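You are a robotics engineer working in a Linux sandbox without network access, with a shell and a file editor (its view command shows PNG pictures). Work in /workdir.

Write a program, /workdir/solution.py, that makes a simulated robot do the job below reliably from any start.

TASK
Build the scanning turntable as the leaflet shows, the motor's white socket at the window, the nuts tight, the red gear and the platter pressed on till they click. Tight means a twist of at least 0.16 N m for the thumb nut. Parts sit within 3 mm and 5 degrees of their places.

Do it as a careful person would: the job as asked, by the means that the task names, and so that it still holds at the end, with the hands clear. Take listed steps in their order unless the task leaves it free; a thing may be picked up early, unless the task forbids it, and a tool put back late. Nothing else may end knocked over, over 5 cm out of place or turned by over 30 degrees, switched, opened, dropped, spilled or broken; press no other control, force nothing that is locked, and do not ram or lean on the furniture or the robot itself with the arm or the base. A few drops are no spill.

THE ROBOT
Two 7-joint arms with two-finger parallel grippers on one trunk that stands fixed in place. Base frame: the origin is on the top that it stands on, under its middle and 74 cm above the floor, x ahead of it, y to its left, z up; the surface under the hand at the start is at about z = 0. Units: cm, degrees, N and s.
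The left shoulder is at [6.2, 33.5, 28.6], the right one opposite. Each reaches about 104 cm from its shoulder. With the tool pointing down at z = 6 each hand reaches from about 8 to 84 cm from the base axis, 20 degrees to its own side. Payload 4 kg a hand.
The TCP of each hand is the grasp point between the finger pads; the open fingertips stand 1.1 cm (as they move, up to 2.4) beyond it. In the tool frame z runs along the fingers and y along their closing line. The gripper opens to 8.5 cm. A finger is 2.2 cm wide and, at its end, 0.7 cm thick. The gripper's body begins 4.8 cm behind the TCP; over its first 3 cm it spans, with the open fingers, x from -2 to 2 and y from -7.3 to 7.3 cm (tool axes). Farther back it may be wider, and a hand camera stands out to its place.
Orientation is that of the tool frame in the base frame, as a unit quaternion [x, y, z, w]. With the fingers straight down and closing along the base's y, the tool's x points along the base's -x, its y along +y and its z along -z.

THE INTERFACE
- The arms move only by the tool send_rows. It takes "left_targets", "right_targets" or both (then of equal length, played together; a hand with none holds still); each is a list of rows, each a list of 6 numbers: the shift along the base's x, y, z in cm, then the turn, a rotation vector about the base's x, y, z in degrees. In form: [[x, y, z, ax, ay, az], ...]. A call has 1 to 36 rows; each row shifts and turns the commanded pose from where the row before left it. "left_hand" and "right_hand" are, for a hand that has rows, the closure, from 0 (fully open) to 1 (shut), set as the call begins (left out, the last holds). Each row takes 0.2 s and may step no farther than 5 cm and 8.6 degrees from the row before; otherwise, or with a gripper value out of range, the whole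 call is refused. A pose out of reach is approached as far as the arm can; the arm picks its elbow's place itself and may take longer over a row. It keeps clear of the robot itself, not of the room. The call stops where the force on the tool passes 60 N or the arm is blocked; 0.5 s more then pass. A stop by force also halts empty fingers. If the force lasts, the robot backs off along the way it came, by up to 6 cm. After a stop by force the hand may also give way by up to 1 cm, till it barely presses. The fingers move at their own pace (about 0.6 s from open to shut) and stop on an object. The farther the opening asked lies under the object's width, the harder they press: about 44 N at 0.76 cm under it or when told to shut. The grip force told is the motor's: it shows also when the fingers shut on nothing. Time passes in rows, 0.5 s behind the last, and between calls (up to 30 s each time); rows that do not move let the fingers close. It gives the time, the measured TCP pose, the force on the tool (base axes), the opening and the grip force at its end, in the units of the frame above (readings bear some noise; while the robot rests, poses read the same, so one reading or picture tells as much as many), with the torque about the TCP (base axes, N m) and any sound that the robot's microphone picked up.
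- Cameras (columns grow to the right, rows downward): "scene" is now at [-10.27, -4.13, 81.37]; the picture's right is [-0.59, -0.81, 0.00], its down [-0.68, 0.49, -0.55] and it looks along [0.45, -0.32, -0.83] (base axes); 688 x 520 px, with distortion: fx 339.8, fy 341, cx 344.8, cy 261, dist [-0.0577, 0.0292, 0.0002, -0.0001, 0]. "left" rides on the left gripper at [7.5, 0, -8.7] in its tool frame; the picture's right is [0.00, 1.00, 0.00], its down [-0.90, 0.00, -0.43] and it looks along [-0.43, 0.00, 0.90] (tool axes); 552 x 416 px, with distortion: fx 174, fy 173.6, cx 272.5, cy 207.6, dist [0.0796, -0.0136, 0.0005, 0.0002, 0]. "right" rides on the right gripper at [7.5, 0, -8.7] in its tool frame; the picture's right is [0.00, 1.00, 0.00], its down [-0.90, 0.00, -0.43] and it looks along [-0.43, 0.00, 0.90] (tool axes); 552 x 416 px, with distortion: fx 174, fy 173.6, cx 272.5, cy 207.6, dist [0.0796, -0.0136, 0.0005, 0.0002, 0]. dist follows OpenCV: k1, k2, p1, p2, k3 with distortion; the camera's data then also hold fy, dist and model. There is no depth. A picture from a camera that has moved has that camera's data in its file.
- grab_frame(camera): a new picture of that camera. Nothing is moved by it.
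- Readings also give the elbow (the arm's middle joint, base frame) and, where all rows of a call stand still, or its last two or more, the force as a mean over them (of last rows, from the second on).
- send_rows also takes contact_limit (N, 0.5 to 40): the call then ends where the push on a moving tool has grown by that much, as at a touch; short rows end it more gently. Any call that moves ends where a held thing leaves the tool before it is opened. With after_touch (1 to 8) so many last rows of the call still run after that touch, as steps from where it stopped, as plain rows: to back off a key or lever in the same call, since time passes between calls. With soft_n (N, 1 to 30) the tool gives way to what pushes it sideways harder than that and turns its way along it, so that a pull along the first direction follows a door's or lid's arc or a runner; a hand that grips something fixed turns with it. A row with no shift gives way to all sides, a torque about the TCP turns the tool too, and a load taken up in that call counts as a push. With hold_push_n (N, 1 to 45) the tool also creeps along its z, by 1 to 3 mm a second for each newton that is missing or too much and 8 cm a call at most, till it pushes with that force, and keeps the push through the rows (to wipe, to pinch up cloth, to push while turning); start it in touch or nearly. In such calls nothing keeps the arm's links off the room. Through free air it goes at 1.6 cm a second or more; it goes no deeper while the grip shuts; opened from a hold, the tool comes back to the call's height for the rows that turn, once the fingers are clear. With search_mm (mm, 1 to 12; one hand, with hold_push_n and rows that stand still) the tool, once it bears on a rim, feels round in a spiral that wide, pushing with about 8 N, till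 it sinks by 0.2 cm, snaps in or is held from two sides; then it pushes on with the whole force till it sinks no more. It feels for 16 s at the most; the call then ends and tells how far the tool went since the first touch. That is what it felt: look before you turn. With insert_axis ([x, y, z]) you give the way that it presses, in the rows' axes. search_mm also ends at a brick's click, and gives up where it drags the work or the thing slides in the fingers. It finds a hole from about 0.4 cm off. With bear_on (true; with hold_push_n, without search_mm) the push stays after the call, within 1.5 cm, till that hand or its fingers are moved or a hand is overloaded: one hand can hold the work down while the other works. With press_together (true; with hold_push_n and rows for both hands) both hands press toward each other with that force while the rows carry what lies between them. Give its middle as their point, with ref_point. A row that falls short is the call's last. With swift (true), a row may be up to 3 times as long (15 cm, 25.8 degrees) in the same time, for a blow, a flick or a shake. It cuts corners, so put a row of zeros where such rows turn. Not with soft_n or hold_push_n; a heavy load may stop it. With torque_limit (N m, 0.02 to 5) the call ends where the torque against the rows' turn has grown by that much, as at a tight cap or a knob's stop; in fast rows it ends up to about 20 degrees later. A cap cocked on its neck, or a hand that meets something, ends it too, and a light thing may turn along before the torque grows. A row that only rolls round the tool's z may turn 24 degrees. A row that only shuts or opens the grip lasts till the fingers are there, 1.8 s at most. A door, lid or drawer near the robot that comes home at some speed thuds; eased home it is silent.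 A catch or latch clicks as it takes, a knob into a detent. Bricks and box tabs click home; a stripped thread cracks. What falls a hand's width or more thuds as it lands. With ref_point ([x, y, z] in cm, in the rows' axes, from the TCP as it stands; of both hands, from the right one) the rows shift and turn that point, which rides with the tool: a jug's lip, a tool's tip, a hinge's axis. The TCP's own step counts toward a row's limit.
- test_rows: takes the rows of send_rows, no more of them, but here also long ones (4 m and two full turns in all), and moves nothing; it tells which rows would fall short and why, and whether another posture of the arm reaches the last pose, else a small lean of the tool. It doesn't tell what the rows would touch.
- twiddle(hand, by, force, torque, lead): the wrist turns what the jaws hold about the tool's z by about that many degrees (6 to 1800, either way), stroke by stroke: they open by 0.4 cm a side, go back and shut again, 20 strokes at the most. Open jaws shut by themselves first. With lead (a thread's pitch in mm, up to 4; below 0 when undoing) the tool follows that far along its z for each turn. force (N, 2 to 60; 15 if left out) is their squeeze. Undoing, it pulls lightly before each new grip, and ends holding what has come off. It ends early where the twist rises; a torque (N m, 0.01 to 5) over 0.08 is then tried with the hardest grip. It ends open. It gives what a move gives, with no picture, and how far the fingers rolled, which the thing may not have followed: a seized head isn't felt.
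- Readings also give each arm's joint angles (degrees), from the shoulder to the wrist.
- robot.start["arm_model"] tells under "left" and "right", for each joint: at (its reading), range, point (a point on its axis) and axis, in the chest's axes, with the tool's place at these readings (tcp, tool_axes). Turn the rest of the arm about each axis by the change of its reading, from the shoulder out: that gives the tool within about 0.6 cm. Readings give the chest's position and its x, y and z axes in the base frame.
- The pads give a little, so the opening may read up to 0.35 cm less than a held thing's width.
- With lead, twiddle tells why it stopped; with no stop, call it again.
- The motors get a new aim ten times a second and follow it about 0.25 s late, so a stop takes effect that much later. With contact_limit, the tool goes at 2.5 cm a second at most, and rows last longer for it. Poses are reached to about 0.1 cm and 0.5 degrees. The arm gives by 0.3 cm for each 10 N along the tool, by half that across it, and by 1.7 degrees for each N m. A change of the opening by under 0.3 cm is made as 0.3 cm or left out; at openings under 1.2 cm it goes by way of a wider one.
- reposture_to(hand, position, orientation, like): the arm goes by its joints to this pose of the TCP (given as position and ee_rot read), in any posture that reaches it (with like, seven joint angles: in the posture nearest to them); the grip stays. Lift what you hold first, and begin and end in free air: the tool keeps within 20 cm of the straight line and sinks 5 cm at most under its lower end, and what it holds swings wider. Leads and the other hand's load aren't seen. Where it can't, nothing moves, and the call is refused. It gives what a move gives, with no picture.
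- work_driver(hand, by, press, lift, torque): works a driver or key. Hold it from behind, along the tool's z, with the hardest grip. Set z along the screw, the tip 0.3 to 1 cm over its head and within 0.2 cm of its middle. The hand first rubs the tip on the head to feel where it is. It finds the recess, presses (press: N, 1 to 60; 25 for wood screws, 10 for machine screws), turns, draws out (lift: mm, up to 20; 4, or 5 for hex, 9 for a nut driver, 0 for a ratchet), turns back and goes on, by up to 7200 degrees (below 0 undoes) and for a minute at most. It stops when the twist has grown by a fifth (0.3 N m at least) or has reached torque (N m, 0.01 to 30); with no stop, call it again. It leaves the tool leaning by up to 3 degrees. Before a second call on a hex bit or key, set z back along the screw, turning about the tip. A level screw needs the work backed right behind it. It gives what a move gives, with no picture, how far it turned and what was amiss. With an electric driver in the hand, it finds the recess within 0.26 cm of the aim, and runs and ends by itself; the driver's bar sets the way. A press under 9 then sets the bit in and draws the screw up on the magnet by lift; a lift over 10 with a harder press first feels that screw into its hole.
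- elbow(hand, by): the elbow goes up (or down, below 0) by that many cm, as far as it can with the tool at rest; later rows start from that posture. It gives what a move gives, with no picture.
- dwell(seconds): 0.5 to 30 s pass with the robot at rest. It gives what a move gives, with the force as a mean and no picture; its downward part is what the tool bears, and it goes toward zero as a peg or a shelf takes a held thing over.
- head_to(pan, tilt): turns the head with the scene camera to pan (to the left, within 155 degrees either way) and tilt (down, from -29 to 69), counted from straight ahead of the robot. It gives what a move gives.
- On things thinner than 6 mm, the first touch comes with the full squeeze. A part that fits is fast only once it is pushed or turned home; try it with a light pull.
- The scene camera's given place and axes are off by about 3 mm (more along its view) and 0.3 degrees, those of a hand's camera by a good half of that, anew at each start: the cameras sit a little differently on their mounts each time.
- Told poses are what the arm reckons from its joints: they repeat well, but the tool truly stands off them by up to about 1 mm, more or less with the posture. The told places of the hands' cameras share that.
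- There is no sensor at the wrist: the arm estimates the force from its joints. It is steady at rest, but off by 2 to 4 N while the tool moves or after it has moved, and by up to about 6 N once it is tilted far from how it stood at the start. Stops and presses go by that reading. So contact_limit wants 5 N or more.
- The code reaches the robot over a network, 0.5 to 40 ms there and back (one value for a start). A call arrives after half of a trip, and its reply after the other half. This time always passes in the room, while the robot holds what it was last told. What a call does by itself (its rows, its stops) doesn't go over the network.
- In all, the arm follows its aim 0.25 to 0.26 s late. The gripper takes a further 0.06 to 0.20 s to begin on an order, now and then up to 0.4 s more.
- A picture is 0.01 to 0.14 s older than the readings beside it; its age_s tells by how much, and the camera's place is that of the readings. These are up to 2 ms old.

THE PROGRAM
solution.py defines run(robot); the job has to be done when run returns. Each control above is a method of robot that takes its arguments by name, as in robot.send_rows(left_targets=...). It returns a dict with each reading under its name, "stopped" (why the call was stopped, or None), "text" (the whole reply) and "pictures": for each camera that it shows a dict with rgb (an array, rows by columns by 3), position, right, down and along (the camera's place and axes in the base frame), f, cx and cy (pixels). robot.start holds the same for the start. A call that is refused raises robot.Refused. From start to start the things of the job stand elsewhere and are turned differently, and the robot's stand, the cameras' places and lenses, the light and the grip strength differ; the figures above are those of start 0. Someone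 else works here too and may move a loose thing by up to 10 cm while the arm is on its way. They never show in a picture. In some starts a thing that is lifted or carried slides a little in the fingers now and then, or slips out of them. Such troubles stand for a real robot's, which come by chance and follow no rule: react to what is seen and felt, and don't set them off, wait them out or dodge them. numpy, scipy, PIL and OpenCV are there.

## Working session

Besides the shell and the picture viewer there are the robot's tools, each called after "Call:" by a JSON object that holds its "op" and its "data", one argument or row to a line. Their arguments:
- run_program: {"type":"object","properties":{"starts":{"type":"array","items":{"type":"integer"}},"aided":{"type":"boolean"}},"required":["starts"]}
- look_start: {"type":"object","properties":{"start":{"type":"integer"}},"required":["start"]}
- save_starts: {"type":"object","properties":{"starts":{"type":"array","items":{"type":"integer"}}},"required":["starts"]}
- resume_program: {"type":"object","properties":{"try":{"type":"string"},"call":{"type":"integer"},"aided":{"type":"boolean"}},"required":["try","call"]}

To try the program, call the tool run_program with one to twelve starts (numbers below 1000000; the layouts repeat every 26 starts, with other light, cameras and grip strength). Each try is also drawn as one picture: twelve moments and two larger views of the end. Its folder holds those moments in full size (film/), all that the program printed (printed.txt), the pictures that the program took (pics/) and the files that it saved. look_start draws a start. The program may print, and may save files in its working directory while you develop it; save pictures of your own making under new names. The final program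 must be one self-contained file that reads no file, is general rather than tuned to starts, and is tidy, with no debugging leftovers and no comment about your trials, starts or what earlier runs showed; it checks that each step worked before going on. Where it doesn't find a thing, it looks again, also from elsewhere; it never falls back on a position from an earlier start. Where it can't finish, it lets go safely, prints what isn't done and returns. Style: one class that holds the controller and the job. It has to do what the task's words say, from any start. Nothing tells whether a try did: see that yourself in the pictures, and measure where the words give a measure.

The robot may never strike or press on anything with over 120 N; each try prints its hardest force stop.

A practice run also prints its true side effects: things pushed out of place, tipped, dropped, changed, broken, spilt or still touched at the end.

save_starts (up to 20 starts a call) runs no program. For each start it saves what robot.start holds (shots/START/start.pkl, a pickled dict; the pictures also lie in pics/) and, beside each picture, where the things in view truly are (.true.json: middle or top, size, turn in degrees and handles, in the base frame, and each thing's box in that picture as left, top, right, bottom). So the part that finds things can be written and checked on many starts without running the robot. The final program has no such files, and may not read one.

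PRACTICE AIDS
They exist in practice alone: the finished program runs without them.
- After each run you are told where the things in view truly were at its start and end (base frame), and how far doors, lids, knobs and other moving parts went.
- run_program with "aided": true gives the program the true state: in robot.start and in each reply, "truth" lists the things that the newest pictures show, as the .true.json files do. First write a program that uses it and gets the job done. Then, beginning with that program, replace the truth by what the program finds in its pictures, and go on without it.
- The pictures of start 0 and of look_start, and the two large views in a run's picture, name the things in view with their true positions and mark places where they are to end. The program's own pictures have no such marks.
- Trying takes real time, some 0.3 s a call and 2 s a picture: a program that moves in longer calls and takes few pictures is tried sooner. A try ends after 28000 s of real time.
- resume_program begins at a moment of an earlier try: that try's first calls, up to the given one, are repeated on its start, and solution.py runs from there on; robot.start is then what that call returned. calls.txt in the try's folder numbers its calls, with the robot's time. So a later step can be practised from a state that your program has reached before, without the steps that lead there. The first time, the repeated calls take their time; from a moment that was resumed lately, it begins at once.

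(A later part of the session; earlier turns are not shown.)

```bash
cd /workdir/dev; cat devrun.py ed.py lib.py; cat /workdir/solution.py
```

```text
# development wrapper: logs notes, snapshots and states
import sys,time; sys.path.insert(0,'/workdir/dev')
from lib import *
import traceback
NAMES={'base':'turntable base','motor':'turntable motor','spacer':'nylon spacer','bearing':'planet bearing','planet':'planet gear','ring':'ring gear','bridge':'gear bridge','sun':'sun gear','nut':'thumb nut','platter':'platter'}
def fmt(v):
    if isinstance(v,np.ndarray) and v.shape==(4,4): return f"[{v[0,3]:.2f} {v[1,3]:.2f} {v[2,3]:.2f} yaw{bearing(v[:3,0]):.1f} tilt{tilt_of(v):.0f}]"
    if isinstance(v,(np.ndarray,list,tuple)): return '['+' '.join(f'{x:.2f}' for x in v)+']'
    if isinstance(v,(float,np.floating)): return f'{v:.2f}'
    return str(v)
class Dev(TurntableBuilder):
    STOP=None
    def __init__(s,robot):
        super().__init__(robot); s.n=0; s.calls=0; s.f=open('notes.txt','w'); s.truth=None
    def true(s,kind,frame):
        c=centre_of(kind,frame); ts=[t for t in s.truth or [] if NAMES[kind] in t['name']]
        if not ts: return None
        t=min(ts,key=lambda t:np.linalg.norm(t['centre']-c)); return f"d{fmt(t['centre']-c)}tilt{t['tilt']}yaw{t['yaw']}"
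    def note(s,tag,**k):
        if tag in('held','lowered','searched','pushed') and s.truth and tag=='held': k['true']=s.true(s.held.kind,s.in_hand().frame)
        if tag=='on seat' and s.truth: k['true']=s.true(k['kind'],s.base@s.seat)
        if tag=='inspect' and s.truth: k['true']=s.true(k['kind'],k['frame'])
        s.f.write(f"{s.state['time']:.0f} c{s.calls} #{s.n-1} {tag} "+' '.join(f'{a}={fmt(b)}' for a,b in k.items())+'\n'); s.f.flush()
    def dump(s): return {k:v for k,v in vars(s).items() if k in('board','wood','base','correction','loose','mounted','held','fixtures','sought','seat','lens','room','clicked','ceiling')}
    def snapshot(s):
        p,tool,gap=super().snapshot(); s.truth=s.state.get('truth')
        q=dict(p); q['rgb']=cv2.imencode('.png',np.uint8(p['rgb']))[1]
        who=[f.name for f in traceback.extract_stack()[-6:-1]]; s.n+=1
        with open('shots.pkl','ab') as f: pickle.dump(dict(pic=q,tool=tool,gap=gap,truth=s.truth,time=s.state['time'],who=who,call=s.calls,joints=s.reading('joint angles'),**s.dump()),f)
        return p,tool,gap
    def call(s,control,**o):
        s.calls+=1; s.state.pop('heard',None); t0=s.state['time']; j=s.reading('joint angles')
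        try: return super().call(control,**o)
        finally:
            st=s.state['stopped']
            if (st and 'contact_limit' not in o and 'search_mm' not in o and control!='twiddle') or s.state.get('heard'): s.note('EVENT',control=control,stopped=st,heard=s.state.get('heard'),tool=s.tool(),force=s.reading('contact_force'))
            if control in('elbow','reposture_to'): s.note(control,dt=s.state['time']-t0,q3=(j[2],s.reading('joint angles')[2]))
    def travel(s,target,gap):
        ok=super().travel(target,gap)
        if not ok: s.note('SHORT',target=target,tool=s.tool(),joints=s.reading('joint angles'),text=s.state['text'][-300:].replace('\n','|'))
        return ok
    def survey(s,**k):
        try: super().survey(**k)
        finally: s.note('survey',found=' '.join(f"{p.kind[:3]}{p.score:.1f}/{p.colour:.1f}" for p in s.loose if hasattr(p,'colour')),corr=difference(np.eye(4),s.correction),base=s.base)
    def mount(s,kind,post):
        if s.STOP==kind: raise RuntimeError('dev stop')
        s.note('=== '+kind,post=post,cpu=time.process_time())
        with open('states.pkl','ab') as f: pickle.dump(dict(step=(kind,post),call=s.calls,**s.dump()),f)
        super().mount(kind,post)
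def run(robot,stop=None):
    d=Dev(robot); d.STOP=stop
    try: d.run()
    except Exception: d.note('CRASH',tb=traceback.format_exc()); raise
    d.note('end')
def start_number():
    import os,re
    m=re.search(r'start(\d+)',os.getcwd()); return int(m.group(1)) if m else -1
def reach_test(robot):
    d=Dev(robot); d.get_ready(); sh=d.shoulders['right']; out={}
    d.go(pointing_down(sh+polar(48,10,-12),10))
    for r in (35,45,55,65):
        for roll in range(-150,181,30):
            for lean in (-54,-42,-30,42,54):
                T=at_height(pointing_down(sh+polar(r,10),10+roll,lean),4); over=d.raised(T)
                way=[d.tool()]+sweep(sh,d.tool(),over)+line(over,T)
                if len(way)>37: way=way[::2]+[way[-1]]
                try: x=robot.test_rows(right_targets=[difference(a,b).tolist() for a,b in zip(way,way[1:])])
                except robot.Refused as e: x={'text':'REFUSED '+str(e)}
                out[r,roll,lean]=(x,bool(arm_reaches(sh,T)),bool(arm_reaches(sh,over)),len(way)-1)
    pickle.dump(out,open('reach.pkl','wb'))
class RingTest(Dev):
    trial=0
    def rock(s,amp,period,circ,rate):
        H=np.r_[np.arange(6.85,6.0,-rate),np.arange(6.0,5.29,-.07)]; n=np.arange(len(H)); z=ramp(H,5.5,6.1)
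        s.follow([s.tool_at(h,shift(*c)@turn(z=y)) for h,c,y in zip(H,polar(circ*z,75*n),amp*z*np.sin(n*2*np.pi/period))],contact_limit=8)
    def sink(s):
        while s.held.kind=='ring' and s.trial<18:
            t=s.trial; s.trial+=1; rng=np.random.default_rng(start_number()*100+t//3)
            mag=(0.,.1,.2)[t//3%3]; yaw=rng.uniform(-3.75,3.75) if t>=9 else 0; seat=s.seat
            s.seat=seat@shift(*polar(mag,rng.uniform(0,360)))@turn(z=yaw)
            s.slide(s.tool_at(7.3),contact_limit=8); s.settle(s.tool_at(6.95))
            s.rock(*((3.5,8,.1,.035),(3.5,8,0,.035),(5,12,.16,.02))[t%3])
            s.note('TRIAL',strat=t%3,mag=mag,yaw=yaw,foot=s.foot_height(),force=s.reading('contact_force'),stop=bool(s.state['stopped']))
            s.seat=seat; s.slide(shift(z=1.5)@s.tool()); s.hover(None)
        super().sink()
    def mount(s,kind,post):
        if kind!='nut': super().mount(kind,post)
class NutTest(Dev):
    def mount(s,kind,post):
        if kind!='nut': return
        s.note('=== nut')
        if s.base is None: s.survey()
        for attempt in range(3):
            try:
                s.rise()
                if attempt: (s.put_away() if s.held else s.survey())
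                nuts=[p for p in s.loose if p.kind=='nut' and not hasattr(p,'done')]
                part=max(nuts,key=lambda p:tilt_of(p.frame)); rest=[p for p in s.loose if p.kind=='nut' and p is not part]
                if tilt_of(part.frame)<8: return
                for p in rest: p.frame=p.frame@turn(x=0); 
                s.PREFER=part
                for _ in range(4):
                    s.inspect(part)
                    if s.grip_for_seat(part,part.frame,post) is not None and tilt_of(part.frame)<8: break
                    part=s.lay_anew(part,post)
                return
            except RuntimeError as e: s.note('TROUBLE',what=str(e))
def run_as(cls,robot):
    d=cls(robot)
    try: d.run()
    except Exception: d.note('CRASH',tb=traceback.format_exc()); raise
    d.note('end')
def states(run,start):
    out=[]
    with open(f'/workdir/runs/{run:03d}_start{start}/states.pkl','rb') as f:
        while True:
            try: out.append(pickle.load(f))
            except EOFError: return out
def resumed(cls,robot,run,start,step):
    d=cls(robot); st=next(x for x in states(run,start) if x['step']==step)
    for k,v in st.items():
        if k not in('step','call'): setattr(d,'fixtures' if k=='pegs' else k,v)
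    d.calls=st['call']; return d
class Ring2(Dev):
    def rec(s,tag):
        s.snapshot(); T={t['name']:t for t in s.truth}; r=T.get('ring gear'); b=T.get('turntable base')
        top=r['foot_top_z'][1]; ok=top<8.95
        s.line+=f" | {tag} f{s.foot_height():.2f} z{r['foot_top_z'][0]:.1f}-{top:.1f} t{r['tilt']} F{fmt(s.F).replace('0 ',' ')}"+(f" e{fmt((r['centre']-np.array(b['centre']))[:2]).replace('0 ',' ')}" if b and tag=='A' else '')
        return ok
    def circle(s,r,amp,force,n=24):
        h=s.foot_height(); k=np.arange(1,n+1); z=np.minimum(1,np.minimum(k,n-k)/2)
        s.follow([s.tool_at(h,shift(*c)@turn(z=y)) for c,y in zip(polar(r*z,60*k),amp*z*np.sin(k*2*np.pi/8))],hold_push_n=force); s.F=s.reading('contact_force')
    def trial(s,t):
        rng=np.random.default_rng(t); s.hover(None); seat=s.seat
        mag=(0,0,.15)[t%3]; yaw=(0,3.75,0)[t%3]; s.seat=seat@shift(*polar(mag,rng.uniform(0,360)))@turn(z=yaw)
        g=wrap(bearing((inverse(s.base)@s.tool_at(6))[:3,3])-90,120)
        s.line=f"T{t} mag{mag} yaw{yaw} grip{g:.0f}"
        s.slide(s.tool_at(7.3),contact_limit=8); s.settle(s.tool_at(6.95))
        s.slide(s.tool_at(5.35),contact_limit=6); s.F=s.reading('contact_force'); ok=s.rec('A')
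        for tag,a in (('B',(.1,0,6)),('C',(.18,1.5,6)),('D',(.12,4,6)),('E',(.22,4,10))):
            if not ok: s.circle(*a); ok=s.rec(tag)
        s.note(s.line+(' OK' if ok else ' FAIL')); s.seat=seat; s.slide(shift(z=1.8)@s.tool(),contact_limit=8)
    def go_on(s,n):
        for t in range(n):
            try:
                if not s.held: s.fetch('ring',None)
                s.trial(t)
            except RuntimeError as e:
                s.note('TROUBLE',what=str(e)); s.rise()
                if s.held: s.put_away()
                else: s.survey()
import re
def sub(f,a,b,n=1):
    s=open(f).read(); assert s.count(a)>=1,(f,a); assert n!=1 or s.count(a)==1,(f,a,s.count(a)); open(f,'w').write(s.replace(a,b))
def meth(name,new,f='/workdir/dev/p7_job.py'):
    """replace a whole method (or top-level function)"""
    s=open(f).read(); m=re.search(r'^( *)def %s\(.*?(?=\n\n+(?: {0,4}(?:def |# -|@|class )|[A-Z#])|\Z)'%name,s,re.S|re.M); assert m,name
    open(f,'w').write(s[:m.start()]+new.strip('\n')+s[m.end():])
J='/workdir/dev/p7_job.py'
# loads the program's parts into one namespace
import glob,json,pickle
def source(): return ''.join(open(f).read() for f in sorted(glob.glob('/workdir/dev/p[0-9]_*.py')))
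for _f in sorted(glob.glob('/workdir/dev/p[0-9]_*.py')): exec(compile(open(_f).read(),_f,'exec'))
def mkview(p):
    u,_,vt=np.linalg.svd(np.array([p['right'],p['down'],p['along']],float).T)
    return SimpleNamespace(pose=pose(p['position'],u@vt),focus=np.array([p['f'],p['fy']]),centre=np.array([p['cx'],p['cy']]),dist=np.array(p['dist']),rgb=np.float32(p['rgb']))
def loadview(path):
    p=json.load(open(path[:-4]+'.json')); p['rgb']=cv2.imread(path)[:,:,::-1]; return mkview(p)
def start(s): return pickle.load(open(f'/workdir/shots/{s}/start.pkl','rb'))
def save(path,rgb,k=1):
    rgb=np.clip(rgb,0,255).astype('u1')
    if k!=1: rgb=cv2.resize(rgb,None,fx=k,fy=k,interpolation=cv2.INTER_CUBIC)
    cv2.imwrite(path,rgb[:,:,::-1])
import sys; sys.path.insert(0,'/workdir/dev')
import devrun
def run(robot):
    devrun.run_as(devrun.Dev,robot)
```

```bash
cd /workdir/dev; cat t21.py t18.py; cd /workdir/runs; grep -h "searched" 01[78]_*/notes.txt 020_*/notes.txt | cut -c1-170; for k in nut bearing platter sun planet bridge motor spacer; do echo $k $(grep -h "lowered kind=$k" 018_*/notes.txt 020_*/notes.txt | sed 's/.*foot=\([0-9.]*\).*/\1/' | sort -n | uniq -c | awk '{printf "%s:%s ", $2,$1}'); done
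```

```text
from t18 import *
import copy,sys,collections
R=collections.defaultdict(list)
for s in map(int,sys.argv[1:]):
  A=shots(20,s); dx=None
  for i,e in enumerate(A[:-1]):
    if e['who'][-2:]==['take','look'] and A[i+1]['held'] is not None:
        h=copy.deepcopy(A[i+1]['held']); k=h.kind; j=job(e)
        ps=[p for p in e['loose'] if p.kind==k]
        if not ps or k=='ring': continue
        p=min(ps,key=lambda p:apart(p.frame,e['tool'])); v=sv(e); O=j.obstacles(p.frame,p)
        f=align(SHAPES[k],p.frame,[v],.6,O)[1]; f,sc,_=refine(SHAPES[k],f,[v],(.15,.15,0,0,0,0),O)
        d=e['tool'][:3,:3].T@(f-p.frame)[:3,3]; h.frame=shift(x=d[0])@h.frame
        for q in (i+1,i+2):
            g=A[q]
            if g['held'] is None or g['who'][-3:]!=['hover','aim','look']: break
            v=sv(g); pinch=g['tool']@shift(z=fingertip(GRIPS[k][0])-.5); before=g['tool']@h.frame; shape=placed(inverse(pinch)@before,SHAPES[k])
            st=max((align(shape,pinch@shift(z=z),[v],.04) for z in np.arange(-.9,.91,.1)),key=lambda x:x[0])[1]
            m,sc2,_=refine(shape,st,[v],(.04,.05,.3,0,1,k=='bridge'),widths=(1.5,1.,1.))
            mv=(inverse(pinch)@m)[:3,3]; ts=[t for t in g['truth'] if KIND[t['name']]==k]; c=centre_of(k,before)
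            t=min(ts,key=lambda t:np.linalg.norm(t['centre']-c)) if ts else None
            td=g['tool'][:3,:3].T@(t['centre']-c) if t and np.linalg.norm(t['centre']-c)<1.5 else np.full(3,np.nan)
            R[k].append((d[0],mv[0],mv[2],sc2/LOOKS[k][2],td[0],td[2]))
            if abs(mv[2])>.22 or abs(td[2])>.2: print(s,q,k,f'last dx {d[0]:.2f} est z {mv[2]:.2f} score {sc2/LOOKS[k][2]:.2f} true z {td[2]:.2f} lean {180-tilt_of(e["tool"]):.0f}')
for k,v in R.items():
    v=np.array(v); print(k,len(v),'lastdx,x,z,score,truex,truez median',np.nanmedian(v,0).round(2),'mad',(1.5*np.nanmedian(abs(v-np.nanmedian(v,0)),0)).round(2))
# on_seat offline on recorded views + ring re-lay planning from recorded states
from data import *
import devrun,time
def job(e):
    r=SimpleNamespace(start={'right_position':e['tool'][:3,3],'right_ee_rot':Rotation.from_matrix(e['tool'][:3,:3]).as_quat(),'time':0})
    j=TurntableBuilder(r); 
    for k in ('board','wood','base','correction','loose','mounted','held','seat','lens','room'): setattr(j,k,e[k])
    j.fixtures=e.get('pegs') or e.get('fixtures') or []
    return j
if __name__=='__main__':
  for s in (52,54,55,64,71,72):
    A=shots(17,s); out=[]
    for i,e in enumerate(A[:-1]):
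        if e['who'][-3:]==['on_seat','look_round','look'] and A[i+1]['who']==e['who'] and A[i-1]['who']!=e['who']:
            j=job(e); j.held=None
            kind=next(k for k in SEATS for p in (range(3) if COUNTS[k]==3 else [None]) if (k,p) not in j.mounted)
            j.look_round=lambda *a:[sv(e),sv(A[i+1])]; N={}; j.note=lambda t,**k:N.setdefault(t,k)
            t0=time.time()
            try: p=j.on_seat(kind); ok=p is not None and j.is_home(p)
            except RuntimeError as x: ok=str(x)
            o=N.get('on seat',{'score':0,'off':np.zeros(6)})
            if ok is not True or kind in('ring','platter','bridge') or N['base']['score']<.42 or o['score']<.75: print(s,i,kind,ok,'base',round(N['base']['score'],2),N['base']['moved'].round(2),'part',round(o['score'],2),o['off'].round(2),round(time.time()-t0,1))
474 c419 #92 searched foot=5.48 off=[0.00 0.05] text=stopped in row 5 (right hand): it sank and bears again, or is held from two sides; the commanded pose is now the meas
563 c498 #108 searched foot=6.57 off=[0.33 0.10] text=stopped in row 5 (right hand): it sank and bears again, or is held from two sides; the commanded pose is now the mea
588 c512 #110 searched foot=5.53 off=[-0.28 -0.39] text=stopped in row 5 (right hand): it sank and bears again, or is held from two sides; the commanded pose is now the m
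590 c528 #116 searched foot=6.09 off=[-0.10 0.15] text=stopped in row 5 (right hand): it sank and bears again, or is held from two sides; the commanded pose is now the me
609 c541 #118 searched foot=5.52 off=[-0.04 0.14] text=stopped in row 5 (right hand): it sank and bears again, or is held from two sides; the commanded pose is now the me
453 c378 #84 searched foot=5.50 off=[0.01 0.02] text=stopped in row 5 (right hand): it sank and bears again, or is held from two sides; the commanded pose is now the meas
597 c514 #112 searched foot=6.28 off=[0.24 -0.40] text=stopped in row 5 (right hand): it sank and bears again, or is held from two sides; the commanded pose is now the me
613 c528 #114 searched foot=5.95 off=[0.14 -0.43] text=stopped in row 5 (right hand): it sank and bears again, or is held from two sides; the commanded pose is now the me
629 c541 #116 searched foot=5.94 off=[0.14 -0.57] text=stopped in row 5 (right hand): it sank and bears again, or is held from two sides; the commanded pose is now the me
644 c555 #118 searched foot=5.84 off=[0.21 -0.61] text=stopped in row 5 (right hand): it sank and bears again, or is held from two sides; the commanded pose is now the me
116 c63 #20 searched foot=1.19 off=[-0.03 -0.82] text=None
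612 c554 #127 searched foot=5.79 off=[-0.13 -0.39] text=stopped in row 5 (right hand): it sank and bears again, or is held from two sides; the commanded pose is now the m
652 c587 #134 searched foot=6.15 off=[-0.56 -0.12] text=stopped in row 5 (right hand): it sank and bears again, or is held from two sides; the commanded pose is now the m
678 c602 #136 searched foot=6.06 off=[-0.50 0.25] text=stopped in row 5 (right hand): it sank and bears again, or is held from two sides; the commanded pose is now the me
708 c617 #138 searched foot=6.11 off=[-0.31 0.09] text=None
166 c98 #28 searched foot=5.31 off=[-0.12 0.01] text=None
211 c138 #36 searched foot=4.47 off=[-0.10 -0.22] text=stopped in row 5 (right hand): it sank and bears again, or is held from two sides; the commanded pose is now the me
462 c377 #84 searched foot=4.82 off=[-0.29 -0.10] text=stopped in row 5 (right hand): it sank and bears again, or is held from two sides; the commanded pose is now the me
496 c428 #96 searched foot=5.50 off=[-0.04 -0.29] text=stopped in row 5 (right hand): it sank and bears again, or is held from two sides; the commanded pose is now the me
443 c391 #88 searched foot=5.48 off=[-0.09 -0.04] text=stopped in row 5 (right hand): it sank and bears again, or is held from two sides; the commanded pose is now the me
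1302 c1037 #233 searched foot=7.21 off=[0.06 -0.10] text=None
553 c480 #115 searched foot=5.48 off=[0.13 -0.11] text=stopped in row 5 (right hand): it sank and bears again, or is held from two sides; the commanded pose is now the me
238 c129 #42 searched foot=5.28 off=[-0.11 0.03] text=None
615 c466 #110 searched foot=5.39 off=[-0.07 -0.06] text=stopped in row 5 (right hand): it sank and bears again, or is held from two sides; the commanded pose is now the m
518 c428 #96 searched foot=5.53 off=[-0.25 -0.17] text=stopped in row 5 (right hand): it sank and bears again, or is held from two sides; the commanded pose is now the me
563 c469 #104 searched foot=5.49 off=[-0.04 -0.03] text=stopped in row 5 (right hand): it sank and bears again, or is held from two sides; the commanded pose is now the m
693 c573 #134 searched foot=6.05 off=[-0.24 -0.40] text=stopped in row 5 (right hand): it sank and bears again, or is held from two sides; the commanded pose is now the m
1261 c857 #193 searched foot=8.10 off=[-0.26 -0.14] text=stopped in row 5 (right hand): it sank and bears again, or is held from two sides; the commanded pose is now the 
860 c682 #163 searched foot=6.40 off=[-0.07 -0.14] text=stopped in row 5 (right hand): it sank and bears again, or is held from two sides; the commanded pose is now the m
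724 c595 #132 searched foot=8.60 off=[-0.25 -0.04] text=stopped in row 5 (right hand): it sank and bears again, or is held from two sides; the commanded pose is now the m
475 c365 #93 searched foot=8.44 off=[-0.42 0.19] text=stopped in row 5 (right hand): it sank and bears again, or is held from two sides; the commanded pose is now the mea
490 c344 #98 searched foot=8.42 off=[-0.07 0.28] text=stopped in row 5 (right hand): it sank and bears again, or is held from two sides; the commanded pose is now the mea
537 c446 #100 searched foot=5.62 off=[-0.05 0.06] text=stopped in row 5 (right hand): it sank and bears again, or is held from two sides; the commanded pose is now the me
522 c428 #96 searched foot=5.36 off=[-0.10 0.02] text=stopped in row 5 (right hand): it sank and bears again, or is held from two sides; the commanded pose is now the mea
nut 8.18:1 8.19:2 8.20:2 8.21:1 8.25:1 8.26:2 8.27:1 8.28:1 8.29:5 8.30:4 8.31:2 8.33:1 8.35:1 8.36:2 8.38:1 8.40:1 8.44:1 8.60:2
bearing 8.25:1 8.31:2 8.34:3 8.35:1 8.36:2 8.37:2 8.38:1 8.39:2 8.40:5 8.41:2 8.43:1 8.44:2 8.45:2 8.46:2 8.47:3 8.48:1 8.49:5 8.50:2 8.51:1 8.52:1 8.53:1 8.54:1 8.55:1 8.56:1 8.59:1 8.60:1
platter 6.88:1 6.89:1 6.92:1 6.94:4 6.95:2 6.97:1 6.99:1 7.04:1 7.19:1 7.20:1
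sun 5.26:1 5.30:2 5.31:1 5.32:3 5.33:3 5.34:3 5.37:1 5.40:1 7.10:1
planet 5.43:1 5.44:1 5.45:2 5.46:1 5.47:6 5.48:2 5.49:7 5.50:7 5.51:3 5.53:1 5.55:2 5.56:1 5.58:1 5.62:1 5.65:1 5.94:2 6.02:1 6.04:3 6.05:1 6.27:1
bridge 6.16:1 6.18:2 6.19:2 6.20:1 6.23:1 6.24:1 6.32:1 6.38:1 6.46:1 8.50:1 8.86:1
motor 1.17:1 1.19:3 1.20:2 1.21:2 1.22:2 1.23:2 1.24:2 1.35:1 1.94:1
spacer 4.82:1 4.83:2 4.84:1 4.85:2 4.86:1 4.87:3 4.88:5 4.89:6 4.90:7 4.91:1 4.92:6 4.93:3 4.94:4 4.95:1 4.96:2 4.99:1 5.27:1 6.78:1
```

```bash
cd /workdir/runs; grep -A40 "=== nut" 020_start125/notes.txt | grep -E "lowered|twiddle|tighten|TROUBLE|on seat|===" | sed 's/joints=.*//' | cut -c1-200 | head -50
```

```text
702 c572 #126 === nut post=0 cpu=90.53
736 c600 #132 lowered kind=nut foot=8.30 off=[-0.01 0.04] force=[-0.40 1.40 4.10]
802 c606 #132 twiddle high=0.54 off=[0.04 0.09] stopped=None rolled=900.00 
872 c608 #132 twiddle high=0.47 off=[0.14 0.11] stopped=None rolled=900.00 
911 c610 #132 twiddle high=0.44 off=[0.03 0.06] stopped=the twist at the wrist rose to the torque asked for rolled=322.00 
923 c612 #132 twiddle high=0.45 off=[0.03 0.06] stopped=the twist at the wrist rose to the torque asked for rolled=2.00 
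936 c614 #132 twiddle high=0.46 off=[0.06 0.06] stopped=the twist at the wrist rose to the torque asked for rolled=0.00 
948 c616 #132 twiddle high=0.47 off=[0.06 0.05] stopped=the twist at the wrist rose to the torque asked for rolled=2.00 
948 c617 #132 TROUBLE what=the nut won't come tight
952 c622 #134 on seat kind=nut score=0.75 colour=0.87 off=[-0.03 0.05 0.12 1.89 0.61 -0.00] true=d[-5.25 -22.86 -8.80]tilt180yaw146.0
970 c628 #134 twiddle high=0.09 off=[0.04 0.08] stopped=the twist at the wrist rose to the torque asked for rolled=1.00 
973 c631 #134 tighten twist=0.14 rest=0.18 z=11.88 gap=2.42
974 c632 #134 tighten twist=0.15 rest=0.18 z=11.86 gap=2.42
976 c633 #134 tighten twist=0.17 rest=0.18 z=11.86 gap=2.42
977 c634 #134 tighten twist=0.26 rest=0.18 z=11.84 gap=2.42
978 c635 #134 tighten twist=0.33 rest=0.18 z=11.80 gap=2.42
985 c642 #136 on seat kind=nut score=0.75 colour=0.91 off=[-0.05 0.04 0.16 1.69 0.96 0.00] true=d[-5.27 -22.90 -8.80]tilt180yaw146.0
985 c642 #136 === nut post=1 cpu=97.21
1018 c670 #142 lowered kind=nut foot=8.29 off=[-0.10 0.05] force=[-3.50 0.40 2.40]
1084 c675 #142 twiddle high=0.43 off=[-0.02 0.06] stopped=None rolled=900.00 
1144 c677 #142 twiddle high=0.24 off=[-0.06 0.15] stopped=None rolled=770.00 
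1196 c679 #142 twiddle high=0.17 off=[-0.04 0.10] stopped=the twist at the wrist rose to the torque asked for rolled=450.00 
1199 c682 #142 tighten twist=0.32 rest=0.13 z=11.99 gap=2.42
1205 c689 #144 on seat kind=nut score=0.72 colour=0.93 off=[-0.05 0.04 0.08 0.12 0.78 -0.00] true=d[-0.06 0.20 0.00]tilt0yaw68.0
1205 c689 #144 === nut post=2 cpu=102.51
1306 c763 #158 lowered kind=nut foot=8.31 off=[-0.06 -0.01] force=[-1.00 -0.70 1.60]
1372 c769 #158 twiddle high=0.65 off=[0.05 0.05] stopped=None rolled=900.00 
1443 c771 #158 twiddle high=0.44 off=[0.03 0.11] stopped=None rolled=900.00 
1483 c773 #158 twiddle high=0.37 off=[0.09 0.04] stopped=the twist at the wrist rose to the torque asked for rolled=341.00 
1495 c775 #158 twiddle high=0.36 off=[0.11 0.00] stopped=the twist at the wrist rose to the torque asked for rolled=1.00 
1507 c777 #158 twiddle high=0.36 off=[0.14 -0.05] stopped=the twist at the wrist rose to the torque asked for rolled=0.00 
1519 c779 #158 twiddle high=0.33 off=[0.11 -0.05] stopped=the twist at the wrist rose to the torque asked for rolled=0.00 
1520 c780 #158 TROUBLE what=the nut won't come tight
1524 c785 #160 on seat kind=nut score=0.64 colour=0.92 off=[-0.01 -0.03 0.07 -1.02 -1.12 0.00] true=d[-0.10 0.07 0.00]tilt0yaw117.0
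1541 c791 #160 twiddle high=0.10 off=[0.10 -0.12] stopped=the twist at the wrist rose to the torque asked for rolled=0.00 
1544 c794 #160 tighten twist=0.26 rest=0.05 z=11.90 gap=2.42
1545 c795 #160 tighten twist=0.28 rest=0.05 z=11.88 gap=2.42
1546 c796 #160 tighten twist=0.40 rest=0.05 z=11.83 gap=2.42
```

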